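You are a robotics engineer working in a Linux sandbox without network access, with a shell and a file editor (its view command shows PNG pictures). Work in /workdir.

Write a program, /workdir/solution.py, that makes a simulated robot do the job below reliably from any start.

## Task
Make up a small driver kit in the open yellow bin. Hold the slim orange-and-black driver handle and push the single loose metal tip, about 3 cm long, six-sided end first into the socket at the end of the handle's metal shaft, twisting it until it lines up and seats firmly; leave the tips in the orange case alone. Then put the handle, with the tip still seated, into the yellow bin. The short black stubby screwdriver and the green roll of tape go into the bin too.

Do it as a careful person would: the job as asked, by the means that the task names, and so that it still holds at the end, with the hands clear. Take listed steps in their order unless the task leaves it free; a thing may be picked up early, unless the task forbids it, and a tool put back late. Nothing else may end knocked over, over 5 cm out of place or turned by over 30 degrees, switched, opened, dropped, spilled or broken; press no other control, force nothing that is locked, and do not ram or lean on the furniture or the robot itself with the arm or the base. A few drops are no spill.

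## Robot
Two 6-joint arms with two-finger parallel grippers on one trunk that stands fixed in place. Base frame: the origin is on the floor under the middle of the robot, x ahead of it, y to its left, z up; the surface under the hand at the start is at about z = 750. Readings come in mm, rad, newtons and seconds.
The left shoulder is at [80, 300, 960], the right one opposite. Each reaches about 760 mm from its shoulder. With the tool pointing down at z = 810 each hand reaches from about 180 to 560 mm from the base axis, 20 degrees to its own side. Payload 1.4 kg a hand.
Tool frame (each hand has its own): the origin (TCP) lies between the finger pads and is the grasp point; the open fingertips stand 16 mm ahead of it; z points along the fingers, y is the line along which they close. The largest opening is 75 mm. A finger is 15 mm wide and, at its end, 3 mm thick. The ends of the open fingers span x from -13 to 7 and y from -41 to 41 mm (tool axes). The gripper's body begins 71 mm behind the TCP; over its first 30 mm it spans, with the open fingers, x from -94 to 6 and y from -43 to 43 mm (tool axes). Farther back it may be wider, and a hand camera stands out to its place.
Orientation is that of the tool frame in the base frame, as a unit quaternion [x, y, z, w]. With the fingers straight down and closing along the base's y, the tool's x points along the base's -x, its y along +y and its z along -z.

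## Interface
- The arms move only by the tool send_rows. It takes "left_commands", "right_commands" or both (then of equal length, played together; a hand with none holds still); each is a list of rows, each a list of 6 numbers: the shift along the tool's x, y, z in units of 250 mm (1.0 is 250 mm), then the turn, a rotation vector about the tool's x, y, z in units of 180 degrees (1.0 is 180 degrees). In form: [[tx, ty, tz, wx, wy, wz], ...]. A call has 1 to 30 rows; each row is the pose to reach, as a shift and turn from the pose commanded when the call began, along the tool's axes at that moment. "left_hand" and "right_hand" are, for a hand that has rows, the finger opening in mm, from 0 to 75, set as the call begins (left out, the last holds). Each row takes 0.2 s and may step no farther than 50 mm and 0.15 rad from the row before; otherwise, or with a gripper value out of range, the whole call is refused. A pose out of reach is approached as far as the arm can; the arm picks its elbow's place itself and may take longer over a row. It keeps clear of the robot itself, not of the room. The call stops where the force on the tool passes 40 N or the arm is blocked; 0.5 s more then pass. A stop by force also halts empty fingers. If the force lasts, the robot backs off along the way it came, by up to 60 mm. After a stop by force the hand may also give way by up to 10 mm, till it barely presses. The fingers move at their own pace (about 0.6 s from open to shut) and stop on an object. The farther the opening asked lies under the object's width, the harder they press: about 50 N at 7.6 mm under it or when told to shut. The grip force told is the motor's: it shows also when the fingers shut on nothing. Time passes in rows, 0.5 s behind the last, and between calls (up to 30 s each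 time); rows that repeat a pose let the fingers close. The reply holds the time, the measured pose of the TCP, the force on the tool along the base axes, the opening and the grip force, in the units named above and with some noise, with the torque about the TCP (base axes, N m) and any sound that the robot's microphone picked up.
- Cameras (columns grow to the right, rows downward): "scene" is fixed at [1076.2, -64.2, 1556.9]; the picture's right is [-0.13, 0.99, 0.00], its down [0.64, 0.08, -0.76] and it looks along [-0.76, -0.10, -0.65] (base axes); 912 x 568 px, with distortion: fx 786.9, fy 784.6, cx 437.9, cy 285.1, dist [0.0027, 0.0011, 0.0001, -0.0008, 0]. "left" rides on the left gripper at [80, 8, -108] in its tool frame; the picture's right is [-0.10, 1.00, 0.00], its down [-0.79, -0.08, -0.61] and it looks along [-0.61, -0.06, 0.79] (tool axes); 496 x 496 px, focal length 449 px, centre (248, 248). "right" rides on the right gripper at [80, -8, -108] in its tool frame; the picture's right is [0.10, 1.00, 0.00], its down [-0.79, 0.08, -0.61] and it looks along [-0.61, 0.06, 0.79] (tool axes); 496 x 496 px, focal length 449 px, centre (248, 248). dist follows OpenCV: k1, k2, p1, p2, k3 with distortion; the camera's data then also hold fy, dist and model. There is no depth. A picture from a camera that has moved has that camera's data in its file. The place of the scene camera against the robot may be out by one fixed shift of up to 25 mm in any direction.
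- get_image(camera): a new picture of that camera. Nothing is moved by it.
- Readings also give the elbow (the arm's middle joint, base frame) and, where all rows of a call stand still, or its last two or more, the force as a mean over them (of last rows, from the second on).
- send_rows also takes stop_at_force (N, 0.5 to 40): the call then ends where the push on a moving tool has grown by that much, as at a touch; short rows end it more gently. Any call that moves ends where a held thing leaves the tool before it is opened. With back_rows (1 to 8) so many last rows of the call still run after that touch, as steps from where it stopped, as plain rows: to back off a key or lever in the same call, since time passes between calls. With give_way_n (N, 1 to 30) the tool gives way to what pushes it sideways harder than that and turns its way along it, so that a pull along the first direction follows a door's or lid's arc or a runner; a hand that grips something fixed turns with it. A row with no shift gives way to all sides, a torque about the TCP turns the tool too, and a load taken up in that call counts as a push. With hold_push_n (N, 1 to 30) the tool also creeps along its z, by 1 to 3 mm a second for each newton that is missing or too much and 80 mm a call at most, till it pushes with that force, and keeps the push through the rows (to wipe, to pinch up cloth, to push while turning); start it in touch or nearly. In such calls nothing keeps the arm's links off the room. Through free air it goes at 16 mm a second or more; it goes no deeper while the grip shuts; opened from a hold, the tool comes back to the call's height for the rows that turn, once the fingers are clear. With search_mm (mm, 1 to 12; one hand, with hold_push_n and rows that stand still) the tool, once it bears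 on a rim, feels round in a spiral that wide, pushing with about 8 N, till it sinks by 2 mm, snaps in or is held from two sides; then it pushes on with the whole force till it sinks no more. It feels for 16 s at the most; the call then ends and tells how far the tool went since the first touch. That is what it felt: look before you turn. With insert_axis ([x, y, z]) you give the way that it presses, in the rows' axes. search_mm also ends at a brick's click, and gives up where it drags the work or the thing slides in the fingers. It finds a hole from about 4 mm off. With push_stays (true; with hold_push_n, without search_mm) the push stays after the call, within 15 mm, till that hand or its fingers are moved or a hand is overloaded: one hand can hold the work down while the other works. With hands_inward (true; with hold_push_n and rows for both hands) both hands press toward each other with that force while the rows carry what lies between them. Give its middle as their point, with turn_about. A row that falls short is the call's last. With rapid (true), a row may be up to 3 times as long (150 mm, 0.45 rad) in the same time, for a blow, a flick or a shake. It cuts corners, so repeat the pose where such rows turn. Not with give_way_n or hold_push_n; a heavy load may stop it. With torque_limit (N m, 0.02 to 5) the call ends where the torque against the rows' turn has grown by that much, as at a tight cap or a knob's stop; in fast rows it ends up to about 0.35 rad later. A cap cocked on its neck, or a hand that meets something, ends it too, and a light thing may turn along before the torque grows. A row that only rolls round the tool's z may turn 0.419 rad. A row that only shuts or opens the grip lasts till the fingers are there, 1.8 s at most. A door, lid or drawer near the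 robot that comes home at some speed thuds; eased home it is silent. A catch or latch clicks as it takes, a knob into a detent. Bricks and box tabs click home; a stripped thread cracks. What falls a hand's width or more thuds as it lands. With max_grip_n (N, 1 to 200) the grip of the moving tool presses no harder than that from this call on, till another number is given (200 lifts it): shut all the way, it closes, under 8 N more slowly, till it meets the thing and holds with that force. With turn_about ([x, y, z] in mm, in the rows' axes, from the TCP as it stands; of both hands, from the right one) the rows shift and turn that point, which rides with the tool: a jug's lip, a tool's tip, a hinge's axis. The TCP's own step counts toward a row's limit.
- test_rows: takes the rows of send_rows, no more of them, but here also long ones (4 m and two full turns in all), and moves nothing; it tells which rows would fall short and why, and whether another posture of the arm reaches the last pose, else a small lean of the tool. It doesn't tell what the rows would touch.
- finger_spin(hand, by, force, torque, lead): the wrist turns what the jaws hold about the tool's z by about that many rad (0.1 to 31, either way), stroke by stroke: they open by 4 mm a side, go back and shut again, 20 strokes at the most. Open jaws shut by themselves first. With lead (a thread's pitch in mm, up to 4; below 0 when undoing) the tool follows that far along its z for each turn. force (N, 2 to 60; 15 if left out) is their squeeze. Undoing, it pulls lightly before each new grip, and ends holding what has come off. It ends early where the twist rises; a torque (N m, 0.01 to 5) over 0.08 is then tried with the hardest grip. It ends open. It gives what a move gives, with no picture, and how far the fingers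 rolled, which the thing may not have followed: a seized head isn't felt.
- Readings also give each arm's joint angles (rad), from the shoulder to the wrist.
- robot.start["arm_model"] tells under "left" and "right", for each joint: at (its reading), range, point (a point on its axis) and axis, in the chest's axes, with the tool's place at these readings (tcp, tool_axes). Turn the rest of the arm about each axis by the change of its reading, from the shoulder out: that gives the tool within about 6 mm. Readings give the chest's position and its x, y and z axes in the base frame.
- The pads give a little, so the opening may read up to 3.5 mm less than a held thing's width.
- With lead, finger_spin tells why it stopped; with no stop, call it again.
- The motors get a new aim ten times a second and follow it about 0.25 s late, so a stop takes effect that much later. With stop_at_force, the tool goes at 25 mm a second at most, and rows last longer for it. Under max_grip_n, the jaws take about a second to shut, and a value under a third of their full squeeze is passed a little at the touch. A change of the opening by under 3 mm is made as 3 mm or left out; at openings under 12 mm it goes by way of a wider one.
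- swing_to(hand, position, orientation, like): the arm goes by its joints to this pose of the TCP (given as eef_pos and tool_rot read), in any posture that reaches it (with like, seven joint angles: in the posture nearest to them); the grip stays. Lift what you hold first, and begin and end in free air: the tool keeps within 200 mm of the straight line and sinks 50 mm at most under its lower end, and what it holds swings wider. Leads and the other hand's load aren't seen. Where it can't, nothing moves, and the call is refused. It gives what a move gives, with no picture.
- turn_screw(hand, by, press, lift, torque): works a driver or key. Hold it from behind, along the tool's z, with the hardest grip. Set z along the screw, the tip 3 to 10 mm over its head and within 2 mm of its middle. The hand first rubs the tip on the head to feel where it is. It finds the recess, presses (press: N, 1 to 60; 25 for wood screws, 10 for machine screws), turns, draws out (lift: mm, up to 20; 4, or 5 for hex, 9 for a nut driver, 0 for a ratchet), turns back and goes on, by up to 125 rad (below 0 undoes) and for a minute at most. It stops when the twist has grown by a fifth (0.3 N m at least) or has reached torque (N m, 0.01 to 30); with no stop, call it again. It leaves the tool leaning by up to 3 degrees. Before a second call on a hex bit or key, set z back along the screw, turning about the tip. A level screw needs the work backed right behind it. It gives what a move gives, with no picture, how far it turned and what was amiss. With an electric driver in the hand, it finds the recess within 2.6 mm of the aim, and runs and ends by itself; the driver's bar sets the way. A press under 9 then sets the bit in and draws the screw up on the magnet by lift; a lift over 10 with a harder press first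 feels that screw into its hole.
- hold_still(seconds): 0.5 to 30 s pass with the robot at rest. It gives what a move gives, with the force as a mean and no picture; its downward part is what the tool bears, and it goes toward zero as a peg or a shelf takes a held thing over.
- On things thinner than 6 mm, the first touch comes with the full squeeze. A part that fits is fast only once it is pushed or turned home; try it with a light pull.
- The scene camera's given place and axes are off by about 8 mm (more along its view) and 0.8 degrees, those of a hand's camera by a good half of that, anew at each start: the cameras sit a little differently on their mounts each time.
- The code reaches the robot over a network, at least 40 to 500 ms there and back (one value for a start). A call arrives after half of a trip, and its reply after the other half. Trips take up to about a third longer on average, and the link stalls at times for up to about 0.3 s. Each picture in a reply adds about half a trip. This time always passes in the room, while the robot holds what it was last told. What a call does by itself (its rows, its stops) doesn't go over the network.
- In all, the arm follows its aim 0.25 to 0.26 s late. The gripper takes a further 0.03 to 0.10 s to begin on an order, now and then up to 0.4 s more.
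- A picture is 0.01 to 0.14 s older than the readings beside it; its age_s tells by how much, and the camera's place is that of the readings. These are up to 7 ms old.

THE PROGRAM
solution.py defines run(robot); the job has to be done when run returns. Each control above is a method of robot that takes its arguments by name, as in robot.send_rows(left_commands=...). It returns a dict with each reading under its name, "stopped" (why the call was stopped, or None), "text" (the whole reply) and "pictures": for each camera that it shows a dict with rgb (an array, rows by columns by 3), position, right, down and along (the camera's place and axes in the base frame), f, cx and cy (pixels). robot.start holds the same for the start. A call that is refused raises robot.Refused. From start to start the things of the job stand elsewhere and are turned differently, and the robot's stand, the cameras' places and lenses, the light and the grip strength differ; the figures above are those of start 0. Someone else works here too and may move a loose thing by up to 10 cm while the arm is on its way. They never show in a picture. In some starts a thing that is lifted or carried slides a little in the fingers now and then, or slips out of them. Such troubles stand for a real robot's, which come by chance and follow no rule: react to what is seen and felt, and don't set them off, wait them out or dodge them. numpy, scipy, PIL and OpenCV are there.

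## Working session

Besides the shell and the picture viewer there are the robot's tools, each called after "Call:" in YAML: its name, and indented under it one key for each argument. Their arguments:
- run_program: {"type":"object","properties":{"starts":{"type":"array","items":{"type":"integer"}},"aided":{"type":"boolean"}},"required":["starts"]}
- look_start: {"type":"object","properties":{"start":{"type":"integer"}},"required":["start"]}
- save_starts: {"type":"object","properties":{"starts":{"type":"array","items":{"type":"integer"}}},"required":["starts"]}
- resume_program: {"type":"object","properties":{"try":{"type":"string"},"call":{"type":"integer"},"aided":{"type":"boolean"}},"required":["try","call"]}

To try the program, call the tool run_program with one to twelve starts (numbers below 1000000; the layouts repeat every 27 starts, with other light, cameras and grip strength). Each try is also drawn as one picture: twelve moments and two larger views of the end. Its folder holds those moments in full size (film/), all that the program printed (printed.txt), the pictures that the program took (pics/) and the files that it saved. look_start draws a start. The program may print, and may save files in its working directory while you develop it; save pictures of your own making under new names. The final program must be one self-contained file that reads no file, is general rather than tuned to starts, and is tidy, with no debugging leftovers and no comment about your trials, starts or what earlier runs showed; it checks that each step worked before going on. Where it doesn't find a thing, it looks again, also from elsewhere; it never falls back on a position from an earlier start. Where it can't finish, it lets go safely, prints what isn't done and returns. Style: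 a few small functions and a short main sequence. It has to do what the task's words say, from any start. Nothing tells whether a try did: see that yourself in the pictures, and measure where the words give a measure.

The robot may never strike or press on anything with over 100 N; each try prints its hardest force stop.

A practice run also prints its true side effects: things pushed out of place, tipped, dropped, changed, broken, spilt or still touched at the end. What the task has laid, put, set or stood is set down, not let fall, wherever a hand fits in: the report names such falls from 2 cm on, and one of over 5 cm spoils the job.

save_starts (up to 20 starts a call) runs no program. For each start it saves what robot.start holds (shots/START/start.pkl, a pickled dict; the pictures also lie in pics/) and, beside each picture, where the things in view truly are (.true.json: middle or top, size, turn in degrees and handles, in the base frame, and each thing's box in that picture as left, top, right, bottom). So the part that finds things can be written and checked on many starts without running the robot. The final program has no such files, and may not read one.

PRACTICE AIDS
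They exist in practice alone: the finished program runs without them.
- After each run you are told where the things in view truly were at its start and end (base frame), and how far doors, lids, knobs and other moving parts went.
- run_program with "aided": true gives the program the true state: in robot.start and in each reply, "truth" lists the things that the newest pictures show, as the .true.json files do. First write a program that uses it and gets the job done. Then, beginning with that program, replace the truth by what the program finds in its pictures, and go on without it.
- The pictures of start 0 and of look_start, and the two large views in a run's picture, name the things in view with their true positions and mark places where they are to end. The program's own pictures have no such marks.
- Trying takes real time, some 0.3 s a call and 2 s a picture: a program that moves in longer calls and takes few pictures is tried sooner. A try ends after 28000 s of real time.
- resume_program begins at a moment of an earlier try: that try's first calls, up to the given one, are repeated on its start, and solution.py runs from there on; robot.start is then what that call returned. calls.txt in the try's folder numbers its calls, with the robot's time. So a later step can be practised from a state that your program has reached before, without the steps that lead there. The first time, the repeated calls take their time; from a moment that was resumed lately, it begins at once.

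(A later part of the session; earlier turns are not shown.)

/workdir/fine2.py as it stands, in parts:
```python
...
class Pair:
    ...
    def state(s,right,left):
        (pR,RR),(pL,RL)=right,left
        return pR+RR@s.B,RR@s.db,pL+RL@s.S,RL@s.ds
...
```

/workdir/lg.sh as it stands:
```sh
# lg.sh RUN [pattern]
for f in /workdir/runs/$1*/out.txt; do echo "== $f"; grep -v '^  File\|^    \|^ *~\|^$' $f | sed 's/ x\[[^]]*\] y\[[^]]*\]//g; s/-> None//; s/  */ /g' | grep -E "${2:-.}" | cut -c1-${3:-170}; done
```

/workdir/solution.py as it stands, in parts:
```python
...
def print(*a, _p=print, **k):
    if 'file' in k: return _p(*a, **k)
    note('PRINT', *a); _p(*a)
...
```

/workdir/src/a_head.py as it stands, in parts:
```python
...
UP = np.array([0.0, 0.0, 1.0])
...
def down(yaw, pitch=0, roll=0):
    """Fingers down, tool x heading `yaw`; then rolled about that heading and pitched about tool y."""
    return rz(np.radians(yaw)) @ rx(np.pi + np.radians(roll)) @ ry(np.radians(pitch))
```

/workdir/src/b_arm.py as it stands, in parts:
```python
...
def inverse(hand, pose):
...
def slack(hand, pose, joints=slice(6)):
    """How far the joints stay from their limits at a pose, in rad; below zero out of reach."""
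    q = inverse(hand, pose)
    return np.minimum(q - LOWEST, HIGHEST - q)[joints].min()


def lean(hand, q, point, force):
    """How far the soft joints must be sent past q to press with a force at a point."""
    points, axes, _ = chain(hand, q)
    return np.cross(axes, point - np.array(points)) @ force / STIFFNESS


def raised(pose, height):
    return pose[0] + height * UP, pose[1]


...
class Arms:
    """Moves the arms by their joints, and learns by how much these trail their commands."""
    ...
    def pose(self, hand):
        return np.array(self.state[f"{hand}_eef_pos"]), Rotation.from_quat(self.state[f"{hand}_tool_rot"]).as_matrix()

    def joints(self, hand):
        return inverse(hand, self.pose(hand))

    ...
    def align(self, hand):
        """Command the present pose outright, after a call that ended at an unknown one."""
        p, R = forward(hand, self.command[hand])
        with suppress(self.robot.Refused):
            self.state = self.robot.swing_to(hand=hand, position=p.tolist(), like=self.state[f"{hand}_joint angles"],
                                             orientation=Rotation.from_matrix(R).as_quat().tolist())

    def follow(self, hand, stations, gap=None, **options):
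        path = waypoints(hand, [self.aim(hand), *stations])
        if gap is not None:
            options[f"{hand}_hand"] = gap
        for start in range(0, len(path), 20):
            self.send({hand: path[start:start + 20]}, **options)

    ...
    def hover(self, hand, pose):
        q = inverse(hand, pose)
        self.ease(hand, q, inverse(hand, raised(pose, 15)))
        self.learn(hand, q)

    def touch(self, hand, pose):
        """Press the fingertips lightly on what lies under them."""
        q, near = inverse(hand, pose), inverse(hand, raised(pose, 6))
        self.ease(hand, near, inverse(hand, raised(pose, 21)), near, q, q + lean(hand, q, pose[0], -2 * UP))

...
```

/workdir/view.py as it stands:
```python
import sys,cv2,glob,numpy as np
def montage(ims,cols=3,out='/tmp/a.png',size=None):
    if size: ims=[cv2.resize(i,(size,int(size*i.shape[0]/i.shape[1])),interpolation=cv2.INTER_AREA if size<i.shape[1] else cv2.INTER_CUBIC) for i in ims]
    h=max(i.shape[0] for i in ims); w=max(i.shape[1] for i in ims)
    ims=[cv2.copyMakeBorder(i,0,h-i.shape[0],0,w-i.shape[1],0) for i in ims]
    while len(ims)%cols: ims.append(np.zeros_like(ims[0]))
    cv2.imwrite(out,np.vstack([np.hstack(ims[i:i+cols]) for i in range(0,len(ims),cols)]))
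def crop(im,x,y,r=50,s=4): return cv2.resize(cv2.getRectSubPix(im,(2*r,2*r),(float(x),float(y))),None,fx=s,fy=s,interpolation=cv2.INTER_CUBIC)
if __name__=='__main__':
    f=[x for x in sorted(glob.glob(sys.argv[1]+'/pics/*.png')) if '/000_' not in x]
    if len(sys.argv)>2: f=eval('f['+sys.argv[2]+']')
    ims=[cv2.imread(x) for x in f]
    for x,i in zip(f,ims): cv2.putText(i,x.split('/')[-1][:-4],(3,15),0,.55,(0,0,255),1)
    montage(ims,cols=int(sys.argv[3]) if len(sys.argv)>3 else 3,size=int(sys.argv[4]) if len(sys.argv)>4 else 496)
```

```bash
cd /workdir; sh lg.sh 038_start58 '.' 150 | awk '/find stubby/{f=1} f' | grep -E 'pick|touch|sight|!!|PRINT|choose_grip' | head -30; echo; sh lg.sh 038_start55 '.' 150 | awk '/find stubby/{f=1} f' | grep -E 'pick|touch|sight|!!|PRINT|choose_|lay_down|put' | head -40
```

```text
[175] choose_grip stubby[399. 146.6] 230 s0.91 right (G(0,0,0.0,0,0)) 
[176] choose_grip stubby[399. 146.6] 230 s0.91 left list24 -> G(0,0,0.0,0,0) 
[176] pick left stubby[399. 146.6] 230 s0.91 G(0,0,0.0,0,0)
 [180] sight left stubby[399. 146.6] 230 s0.91 -> stubby[397.5 147.3] 235 s0.88 
 [181] touch left [397.5 147.3 765. ] [1. 0.5 0.4]
 [201] touch left [360. 50. 765.] [0.5 0.7 2.9]
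[216] choose_grip stubby[363.9 50.2] 233 s0.95 right (G(0,0,0.0,0,0)) -> G(0,0,0.0,0,0) 
[216] pick right stubby[363.9 50.2] 233 s0.95 G(0,0,0.0,0,0)
 [221] sight right stubby[363.9 50.2] 233 s0.95 -> stubby[359. 66.7] 241 s0.88 
 [223] sight right stubby[359. 66.7] 241 s0.88 -> stubby[358.9 67.4] 238 s0.94 
 [224] touch right [358.9 67.4 765. ] [1.4 2.5 4.1]
 [225] touch right [358.9 67.4 769.1] [2.6 2.5 7.1]
 [226] touch right [358.9 67.4 776.2] [-0.5 -2.2 6.1]
 [226] !! pick Failed('the fingers came down on top of something at the stubby')
[226] PRINT Setback: the fingers came down on top of something at the stubby.
[244] choose_grip stubby[363.7 50.4] 234 s0.95 right (G(0,0,0.0,0,0)) -> G(0,0,0.0,0,0) 
[244] pick right stubby[363.7 50.4] 234 s0.95 G(0,0,0.0,0,0)
 [249] sight right stubby[363.7 50.4] 234 s0.95 -> stubby[361. 67.1] 236 s0.85 
 [251] sight right stubby[361. 67.1] 236 s0.85 -> stubby[359.2 67. ] 239 s0.92 
 [252] touch right [359.2 67. 765. ] [1. 0.2 3.6]
 [253] touch right [359.2 67. 768.6] [1.2 1. 4.4]
 [254] touch right [359.2 67. 773. ] [-0.3 -0.3 3.4]
 [255] touch right [359.2 67. 776.4] [-0.8 -1.4 4.4]
 [255] !! pick Failed('the fingers came down on top of something at the stubby')
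[255] PRINT Setback: the fingers came down on top of something at the stubby.
[279] choose_grip stubby[362.7 49. ] 234 s0.95 right (G(0,0,0.0,0,0)) -> G(0,0,0.0,0,0) 
[279] pick right stubby[362.7 49. ] 234 s0.95 G(0,0,0.0,0,0)
 [284] sight right stubby[362.7 49. ] 234 s0.95 -> stubby[359.8 66.6] 238 s0.93 
 [286] sight right stubby[359.8 66.6] 238 s0.93 -> stubby[358.9 66.6] 238 s0.96 
 [287] touch right [358.9 66.6 765. ] [2.8 3.7 6.6]

[308] choose_grip stubby[413. 253.8] 303 s0.90 right (G(0,0,0.0,0,0)) 
[309] choose_grip stubby[413. 253.8] 303 s0.90 left list24 -> G(180,0,0.0,0,0) 
[309] pick left stubby[413. 253.8] 303 s0.90 G(180,0,0.0,0,0)
 [313] sight left stubby[413. 253.8] 303 s0.90 -> stubby[412.2 254.6] 304 s0.85 
 [314] touch left [412.2 254.6 765. ] [-0.6 -0.1 1. ]
 [316] !! pick Failed('a move was cut short: stopped in row 5 (left hand): the held thing left the tool; the commanded pose is now the measured one')
[316] PRINT Setback: a move was cut short: stopped in row 5 (left hand): the held thing left the tool; the commanded pose is now the measured one.
[329] choose_grip stubby[403.7 260.2] 304 s0.88 right (G(0,0,0.0,0,0)) 
[330] choose_grip stubby[403.7 260.2] 304 s0.88 left list24 -> G(180,0,0.0,0,0) 
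[330] pick left stubby[403.7 260.2] 304 s0.88 G(180,0,0.0,0,0)
 [334] sight left stubby[403.7 260.2] 304 s0.88 -> stubby[402.9 260.1] 305 s0.86 
 [335] touch left [402.9 260.1 765. ] [0.5 0.7 1.2]
[337] lay_down left right (G(0,0,0.0,0,0))
 [337] choose_place stubby left G(180,0,0.0,0,0) right (G(0,0,0.0,0,0)) -> stubby[390. 110.] 340 s0.00 
 [344] choose_place stubby left G(180,0,0.0,0,0) right (G(0,0,0.0,0,0)) -> stubby[390. 110.] 340 s0.00 
 [347] put left [390. 110. 765.] 25
 [350] touch left [390. 110. 765.] [ 0.4 -0.2 1.4]
[364] choose_grip stubby[392.8 109.1] 339 s0.89 right (G(0,0,0.0,0,0)) -> G(0,0,0.0,0,0) 
[364] pick right stubby[392.8 109.1] 339 s0.89 G(0,0,0.0,0,0)
 [369] sight right stubby[392.8 109.1] 339 s0.89 -> stubby[391.3 130.1] 336 s0.80 
 [371] sight right stubby[391.3 130.1] 336 s0.80 -> stubby[389.9 128. ] 336 s0.78 
 [371] !! pick Failed('the stubby lies too far away')
[371] PRINT Setback: the stubby lies too far away.
[395] choose_grip stubby[392.8 109.9] 339 s0.91 right (G(0,0,0.0,0,0)) -> G(0,0,0.0,0,0) 
[395] pick right stubby[392.8 109.9] 339 s0.91 G(0,0,0.0,0,0)
 [400] sight right stubby[392.8 109.9] 339 s0.91 -> stubby[390.2 131.3] 338 s0.79 
 [402] sight right stubby[390.2 131.3] 338 s0.79 -> stubby[388.7 126.8] 338 s0.76 
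 [402] !! pick Failed('the stubby lies too far away')
[402] PRINT Setback: the stubby lies too far away.
[415] PRINT Not done: the stubby is not in the bin.
[426] choose_grip tape[366. -10.4] 0 s1.00 right list24 -> G(180,-20,4.0,24,0) 
[426] pick right tape[366. -10.4] 0 s1.00 G(180,-20,4.0,24,0)
 [430] sight right tape[366. -10.4] 0 s1.00 -> tape[373.1 -10.2] 0 s0.80 
 [432] sight right tape[373.1 -10.2] 0 s0.80 -> tape[372.6 -10.7] 0 s0.84 
 [433] touch right [368.6 -34.7 765. ] [-0.5 1.1 5.7]
 [434] touch right [368.6 -34.7 770.7] [ 0.3 -1.7 1. ]
[440] put right [ 575.4 -293. 768. ] 15
 [444] touch right [ 575.4 -293. 768. ] [-1.8 -0.5 6.7]
```

```bash
cd /workdir; cat lv.py; python lv.py 038_start58 216 226; sed -n '216,227p' runs/038_start58*/calls.txt | cut -c1-220; ls runs/038_start58*/ runs/038_start58*/film
```

```text
import sys,glob,pickle,re; sys.path.insert(0,'/workdir')
from view import *
for f in sorted(glob.glob('/workdir/src/*.py')): exec(open(f).read())
np.set_printoptions(precision=1,suppress=True,linewidth=200)
def loadrun(run):
    d=glob.glob(f'/workdir/runs/{run}*')[0]; L=pickle.load(open(d+'/log.pkl','rb')); e=open(d+'/out.txt').read().split('END')[-1]
    v=[np.array([float(x) for x in m.split(',')]) for m in re.findall(r'\[([^\]]*)\]',e)]; return L,{'left':v[0],'right':v[1]}
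def mount(h):
    s=SIDE[h]; a=unit([-.6095,-.06*s,.7905]); r=unit(np.cross(a,[0,0,1.])); r=r*np.sign(r[1]); return np.c_[r,np.cross(a,r),a]
def pose(st,h): return np.array(st[h+'_eef_pos']),Rotation.from_quat(st[h+'_tool_rot']).as_matrix()
def mkview(e,place):
    n,h,pic,st,tr=e
    if h=='scene': return View(pic,np.array(pic['position']),camera_axes(pic))
    p,R=pose(st,h); v=View(pic,p+R@place[h],R@mount(h)); v.mask_fingers((p,R),st[h+'_finger_gap']); return v
if __name__=='__main__':
    L,place=loadrun(sys.argv[1]); a,b=int(sys.argv[2]),int(sys.argv[3]); ims=[]; mode=sys.argv[4] if len(sys.argv)>4 else ''
    for e in L:
        if a<=e[0]<=b and e[1]!='geo':
            im=np.ascontiguousarray(e[2]['rgb'][...,::-1])
            if 'm' in mode: im[cv2.Canny((mkview(e,place).open*255).astype(np.uint8),50,100)>0]=(255,255,0)
            if 'z' in mode: im=crop(im,245,130,110,2)
            cv2.putText(im,f'{e[0]} {e[1]}',(3,18),0,.6,(0,0,255),2); ims.append(im)
    c=min(len(ims),5 if len(ims)>8 else 4); montage(ims,c,size=min(496,1600//c))
216 361.7 s test_rows
217 361.9 s test_rows
218 366.8 s send_rows
219 368.5 s send_rows
220 370.8 s send_rows
221 371.0 s get_image
222 374.4 s send_rows
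223 374.6 s get_image
224 377.9 s send_rows
225 380.8 s send_rows
226 383.7 s send_rows
227 384.6 s send_rows
runs/038_start58/:
calls.txt
film
film.png
log.pkl
out.txt
pics
printed.txt
solution.py

runs/038_start58/film:
00_0s.png
01_15s.png
02_41s.png
03_80s.png
04_106s.png
05_138s.png
06_177s.png
07_223s.png
08_276s.png
09_393s.png
10_491s.png
11_560s.png
```

View /tmp/a.png

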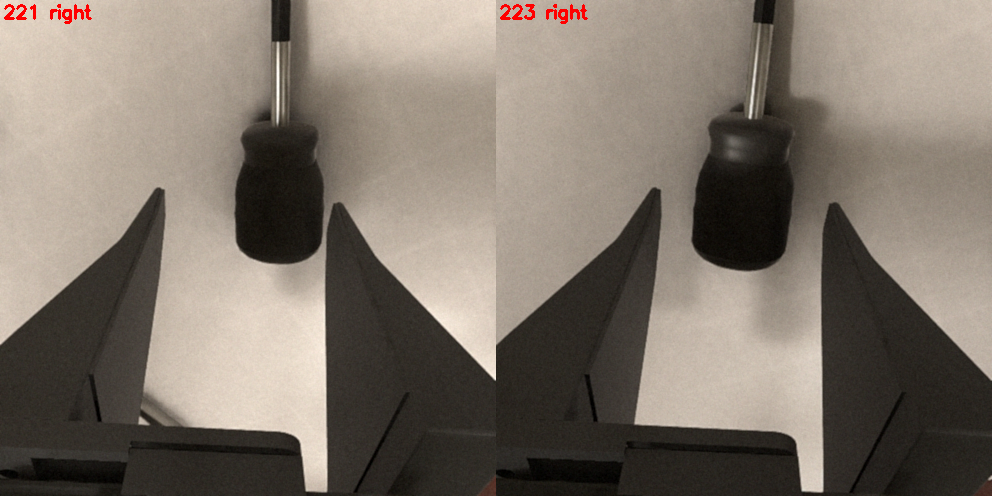

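```bash
cd /workdir; cat src/a_head.py src/b_arm.py > solution.py; cat >> solution.py <<'E'
np.set_printoptions(precision=1, suppress=True, linewidth=200)
def run(robot):
    a=Arms(robot); h='right'; a.align(h)
    def rep(tag,goal):
        q=inverse(h,goal); print(tag,'off',a.pose(h)[0]-goal[0],'q-err mrad',(a.joints(h)-q)*1000,'cmd-meas',(a.command[h]-a.joints(h))*1000,'F',a.state[h+'_contact_force'])
    g=np.array([358.9,67.4,765.]),down(238)
    print('q',inverse(h,g).round(2).tolist(), 'slack',slack(h,g))
    print('dq/dz',(inverse(h,raised(g,10))-inverse(h,g))*1000,'lean',lean(h,inverse(h,g),g[0],-2*UP)*1000)
    for _ in range(2):
        a.hover(h,raised(g,44)); rep('hover',raised(g,44))
    a.touch(h,g); rep('touch',g)
    q=inverse(h,g)
    for F in (3,4,5):
        a.follow(h,[q+lean(h,q,g[0],-F*UP)]); rep(f'F{F}',g)
    for dz in (4,10,20):
        a.touch(h,raised(g,dz)); rep(f'touch+{dz}',raised(g,dz))
    a.hover(h,raised(g,44))
E
```

```text
(no output)
```

Call:
resume_program:
  try: "038_start58"
  call: 223

```text
start 58: the program ran to its end; ended at 397 s after 11 calls; force stops 0; side effects: none; picture: runs/039_start58/film.png
truly, at the start (base frame, mm): bit handle middle [370.0, 0.0, 759.0], turned -90.0 degrees; parts bin middle [407.0, -428.0, 816.0], turned 91.0 degrees; insulating tape middle [475.0, -46.0, 759.0], turned 20.0 degrees; stubby screwdriver middle [384.0, 131.0, 766.0], turned -123.0 degrees; T10 star bit middle [330.0, -215.0, 752.0], turned -90.0 degrees; small plastic cup middle [550.0, 380.0, 772.0], turned 90.0 degrees; tweezers leg middle [502.0, 153.0, 754.0], turned to -0.0 degrees (shut 0.0, open 6.0); tweezers middle [508.0, 156.0, 754.0], turned 90.0 degrees; foam swab middle [568.0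, 434.0, 753.0], turned 1.0 degrees; steel parts dish middle [580.0, 200.0, 759.0], turned 86.0 degrees; soldering iron cord middle [681.0, -377.0, 778.0]; soldering iron plug middle [565.0, -570.0, 807.0], turned 90.0 degrees; disc drive tray middle [683.0, -404.0, 764.0], slid to 0.0 (shut 0.0, open 95.0); laptop bottom shell middle [681.0, -117.0, 775.0], turned 90.0 degrees; disc drive middle [694.0, -407.0, 765.0], turned 97.0 degrees; palm rest middle [702.0, -411.0, 756.0], turned 90.0 degrees
truly, at the end (base frame, mm): bit handle middle [384.0, -459.0, 763.0], turned -90.0 degrees; parts bin middle [409.0, -427.0, 813.0], turned 92.0 degrees; insulating tape middle [475.0, -46.0, 759.0], turned 20.0 degrees; stubby screwdriver middle [350.0, 36.0, 766.0], turned -120.0 degrees; tweezers leg middle [502.0, 153.0, 754.0], turned to -0.0 degrees (shut 0.0, open 6.0); tweezers middle [508.0, 156.0, 754.0], turned 90.0 degrees; steel parts dish middle [580.0, 200.0, 759.0], turned 86.0 degrees; small plastic cup middle [550.0, 380.0, 772.0], turned 90.0 degrees; foam swab middle [568.0, 434.0, 753.0], turned 1.0 degrees; laptop bottom shell middle [681.0, -117.0, 775.0], turned 90.0 degrees; laptop display middle [696.0, -131.0, 758.0], turned 90.0 degrees; modem card middle [728.0, 165.0, 754.0], turned 78.0 degrees; bit case lid middle [765.0, 147.0, 753.0], turned to 180.0 degrees (shut 0.0, open 180.0); latch block middle [775.0, 179.0, 757.0], turned 110.0 degrees; radio card middle [797.0, 138.0, 754.0], turned 98.0 degrees
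truly, parts that move: tweezers leg turns from 0 (shut) to 6 (open) degrees: -0 at the start, -0 to -0 on the way, -0 at the end; disc drive tray slides from 0 (shut) to 95 (open) mm: 0 at the start, 0 to 0 on the way, 0 at the end; bench socket switch turns from -14 (shut) to 14 (open) degrees: -14 at the start, -14 to -14 on the way, -14 at the end; bit case lid turns from 0 (shut) to 180 (open) degrees: 180 at the start, 180 to 180 on the way, 180 at the end
q [0.9, 1.23, 0.75, 1.16, -0.0, -0.11] slack 0.1629419990305463
dq/dz [  0.  -12.3 -15.6  27.9   0.    0. ] lean [ 0.  11.3  5.1 -8.7 -1.  -0. ]
hover off [-1.3 -1.  -4.8] q-err mrad [  3.1  20.6 -18.9  12.9   9.    9.5] cmd-meas [ -3.1 -20.6  18.9 -12.9  -9.   -9.5] F [-5.1, -7.9, -1.0]
hover off [-0.6 -0.5 -3.6] q-err mrad [ -0.2   4.5   6.1  -5.8  -4.1 -10.1] cmd-meas [ -3.  -25.2  12.8  -7.1  -4.9   0.6] F [5.0, 7.3, -1.4]
touch off [1.4 1.6 6.7] q-err mrad [ -0.4 -35.4  39.8 -27.8   1.1   5.9] cmd-meas [ -2.6  21.6 -21.9  12.   -7.   -5.3] F [1.3, 2.9, 1.0]
F3 off [0.6 1.2 3.9] q-err mrad [ -1.9 -19.2  20.3 -14.2  -5.4   7.1] cmd-meas [-1.  11.   0.2 -6.  -1.  -6.4] F [-5.8, -6.7, 0.9]
F4 off [0.8 1.8 3.7] q-err mrad [ -1.3 -17.9  18.3 -15.3  -4.6   7.7] cmd-meas [-1.7 15.4  4.8 -9.3 -2.3 -7.1] F [0.0, 3.2, 2.6]
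F5 off [0.8 2.  3.5] q-err mrad [ -1.4 -21.3  25.4 -21.6  -5.7   7.6] cmd-meas [-1.6 24.4  0.3 -7.3 -1.7 -7. ] F [4.6, 7.3, 4.3]
touch+4 off [0.2 1.3 5.3] q-err mrad [  0.9 -29.3  34.3 -22.    0.6   7.2] cmd-meas [ -3.9  15.5 -16.3   6.2  -6.5  -6.6] F [-5.2, -5.1, 0.6]
touch+10 off [0.3 2.3 7.2] q-err mrad [  0.8 -32.7  32.5 -21.1  -4.2   2.6] cmd-meas [ -3.8  18.9 -14.5   5.2  -1.7  -2. ] F [-6.2, -5.6, 1.0]
touch+20 off [0.4 1.5 4.9] q-err mrad [ -1.  -27.3  31.4 -21.7  -5.7   3.5] cmd-meas [ -1.9  13.4 -13.4   5.8  -0.2  -2.9] F [-1.0, 1.3, 0.2]
```

```bash
cd /workdir; sh lg.sh 038_start55 '.' 150 | grep -B7 -A3 'does not lie as it did' | head -24; echo; sh lg.sh 038_start56 'look |place |!!|PRINT|meet|measure' 170 | head -32
```

```text
 [202] set_gap left 30 30.3
[203] find handle
 [209] candidates handle [512.2 -5.3 750. ] 160 -> (handle[531.6 16.3] 98 s0.94, handle[539.2 -29.5] 284 s0.17) 
 [213] candidates handle [531.6 16.3 759. ] 130 -> (handle[522.2 21.9] 96 s0.94, handle[526.2 -9.1] 284 s0.15) 
[213] choose_grip handle[522.2 21.9] 96 s0.94 right (G(0,0,-24.0,0,0)) 
[217] choose_grip handle[522.2 21.9] 96 s0.94 left list24 -> G(0,-35,7.0,0,0) 
[217] pick left handle[522.2 21.9] 96 s0.94 G(0,-35,7.0,0,0)
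 [222] !! sight Failed('the handle does not lie as it did')
[222] PRINT Setback: the handle does not lie as it did.
[226] in_bin handle -> False 
[226] find handle
 [230] candidates handle [522.2 21.9 759. ] 160 -> (handle[530.2 -13.5] 102 s0.84, handle[536.8 -48.7] 285 s0.18) 

== /workdir/runs/038_start56/out.txt
[62] measure socket [35.5 1.1 -5.7] [58.1 0.2 -0. ] tip [17.8 0. 14. ] [30. 0. 0.1]
[73] meet [412.1 220.3 829.2]
[75] measure socket [35.5 1. -5.8] [59.3 -0. 0.1] tip [17.8 -0.1 14. ] [30. -0.1 -0.2]
[77] place (-15, 0, -1) (0, 10, 0) 3 off [-14.5 -0.1 0.5] [] gap 2.8
[79] look 16 -> inf shift [0. 0. 0.] bend [0. 0. 0.] off [-14.5 -0.1 0.5]
[80] place (-9, 0, -1) (0, 10, 0) 3 off [-9.9 1.8 -0.2] [] gap 2.8
[82] look 16 -> inf shift [0. 0. 0.] bend [0. 0. 0.] off [-9.9 1.8 -0.2]
[83] place (-3, 0, -1) (0, 10, 0) 3 off [-2.8 2. -0.7] [] gap 2.8
[85] look 16 -> inf shift [0. 0. 0.] bend [0. 0. 0.] off [-2.8 2. -0.7]
[86] place (-6, 0, -1) (0, 10, 0) 1.50 off [-5.8 0.4 -0.7] [] gap 2.8
[88] look 8 -> inf shift [0. 0. 0.] bend [0. 0. 0.] off [-5.8 0.4 -0.7]
[89] place (-6, 0, -1) (0, 10, 0) 1.50 off [-6.2 0.8 -0.7] [] gap 2.8
[91] look 8 -> inf shift [0. 0. 0.] bend [0. 0. 0.] off [-6.2 0.8 -0.7]
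[92] place (-6, 0, -1) (0, 10, 0) 1.50 off [-7.2 1.2 -1. ] [] gap 2.8
[94] look 8 -> inf shift [0. 0. 0.] bend [0. 0. 0.] off [-7.2 1.2 -1. ]
[96] place (-6, 0, -1) (0, 10, 0) 1.50 off [-5.8 0.5 -0.4] [] gap 2.8
[98] look 8 -> inf shift [0. 0. 0.] bend [0. 0. 0.] off [-5.8 0.5 -0.4]
[100] PRINT Setback: the cameras do not agree where the socket is.
[106] measure socket [35.5 0.8 -5.8] [ 0.8 -0. 0.2] tip [17.8 -0.1 14. ] [30. 0. 0.2]
[113] meet [378.5 70.5 829.1]
[115] measure socket [35.5 0.8 -5.8] [ 2. -0.3 0.2] tip [17.8 -0.1 14. ] [30. 0. 0.1]
[116] place (-15, 0, -1) (0, 10, 0) 3 off [-14.3 0.3 -1.1] [] gap 2.8
[118] look 16 -> 13.99 shift [-7.2 8. 8.9] bend [1.1 1.4 3.1] off [-3.4 8.6 2.2]
[120] place (-6, 0, -1) (0, 10, 0) 1.50 off [-7.2 0.2 0.2] [] gap 2.8
[122] look 8 -> 0.38 shift [-6.9 8. 9.1] bend [0.8 0.9 3.2] off [-7.4 0.4 0.1]
[128] place (-1.50, 0, -1) (0, 10, 0) 0.60 off [-1.7 0.9 -0.9] [] gap 2.8
 [139] choose_place handle left G(0,-20,7,0,0) right (G(0,0,-24.0,0,0)) -> handle[420. 20.] 140 s0.00 
 [143] choose_place handle left G(0,-20,7,0,0) right (G(0,0,-24.0,0,0)) -> handle[420. 50.] 120 s0.00 
 [202] choose_place stubby left G(0,0,0.0,0,0) right (G(0,0,0.0,0,0)) -> stubby[420. 20.] 140 s0.00 
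 [206] choose_place stubby left G(0,0,0.0,0,0) right (G(0,0,0.0,0,0)) -> stubby[420. 20.] 120 s0.00 
 [270] !! pick Failed('the fingers came down on top of something at the tape')
```

```bash
cd /workdir; python lv.py 038_start56 76 88; cp /tmp/a.png /tmp/b.png; python lv.py 038_start55 205 235; sh lg.sh 038_start55 '.' 150 | sed -n '/HEARD.*snap/,/\[203\] find handle/p' | grep -v 'press\|candid' | head -40
```

```text
[145] HEARD snap
[150] lay_down left right (G(0,0,-24.0,0,0))
 [150] choose_place handle left G(0,-20,7,0,0) right (G(0,0,-24.0,0,0)) -> handle[510. -10.] 100 s0.00 
 [155] choose_place handle left G(0,-20,7,0,0) right (G(0,0,-24.0,0,0)) -> handle[510. -10.] 100 s0.00 
 [157] put left [508.8 -3.1 765. ] 25
 [160] touch left [508.8 -3.1 765. ] [ 1.7 -0.8 6.2]
 [162] set_gap left 30 30.4
[163] find handle
[173] choose_grip handle[519.8 24.8] 97 s0.94 right (G(0,0,-24.0,0,0)) 
[177] choose_grip handle[519.8 24.8] 97 s0.94 left list24 -> G(0,-20,4.0,0,0) 
[177] pick left handle[519.8 24.8] 97 s0.94 G(0,-20,4.0,0,0)
 [182] sight left handle[519.8 24.8] 97 s0.94 -> handle[510.8 -9. ] 100 s0.67 
 [184] sight left handle[510.8 -9. ] 100 s0.67 -> handle[509.8 -9. ] 100 s0.92 
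 [185] touch left [509.1 -5.1 765. ] [-1.2 0.4 6.4]
 [186] touch left [509.1 -5.1 771.4] [-1.3 1.3 0.5]
 [187] set_gap left 0 200 17.5
[188] lay_down left right (G(0,0,-24.0,0,0))
 [188] choose_place handle left G(0,-20,4.0,0,0) right (G(0,0,-24.0,0,0)) -> handle[510. -10.] 100 s0.00 
 [195] choose_place handle left G(0,-20,4.0,0,0) right (G(0,0,-24.0,0,0)) -> handle[510. -10.] 100 s0.00 
 [197] put left [509.3 -6.1 765. ] 25
 [200] touch left [509.3 -6.1 765. ] [0.5 0.2 6.5]
 [202] set_gap left 30 30.3
[203] find handle
```

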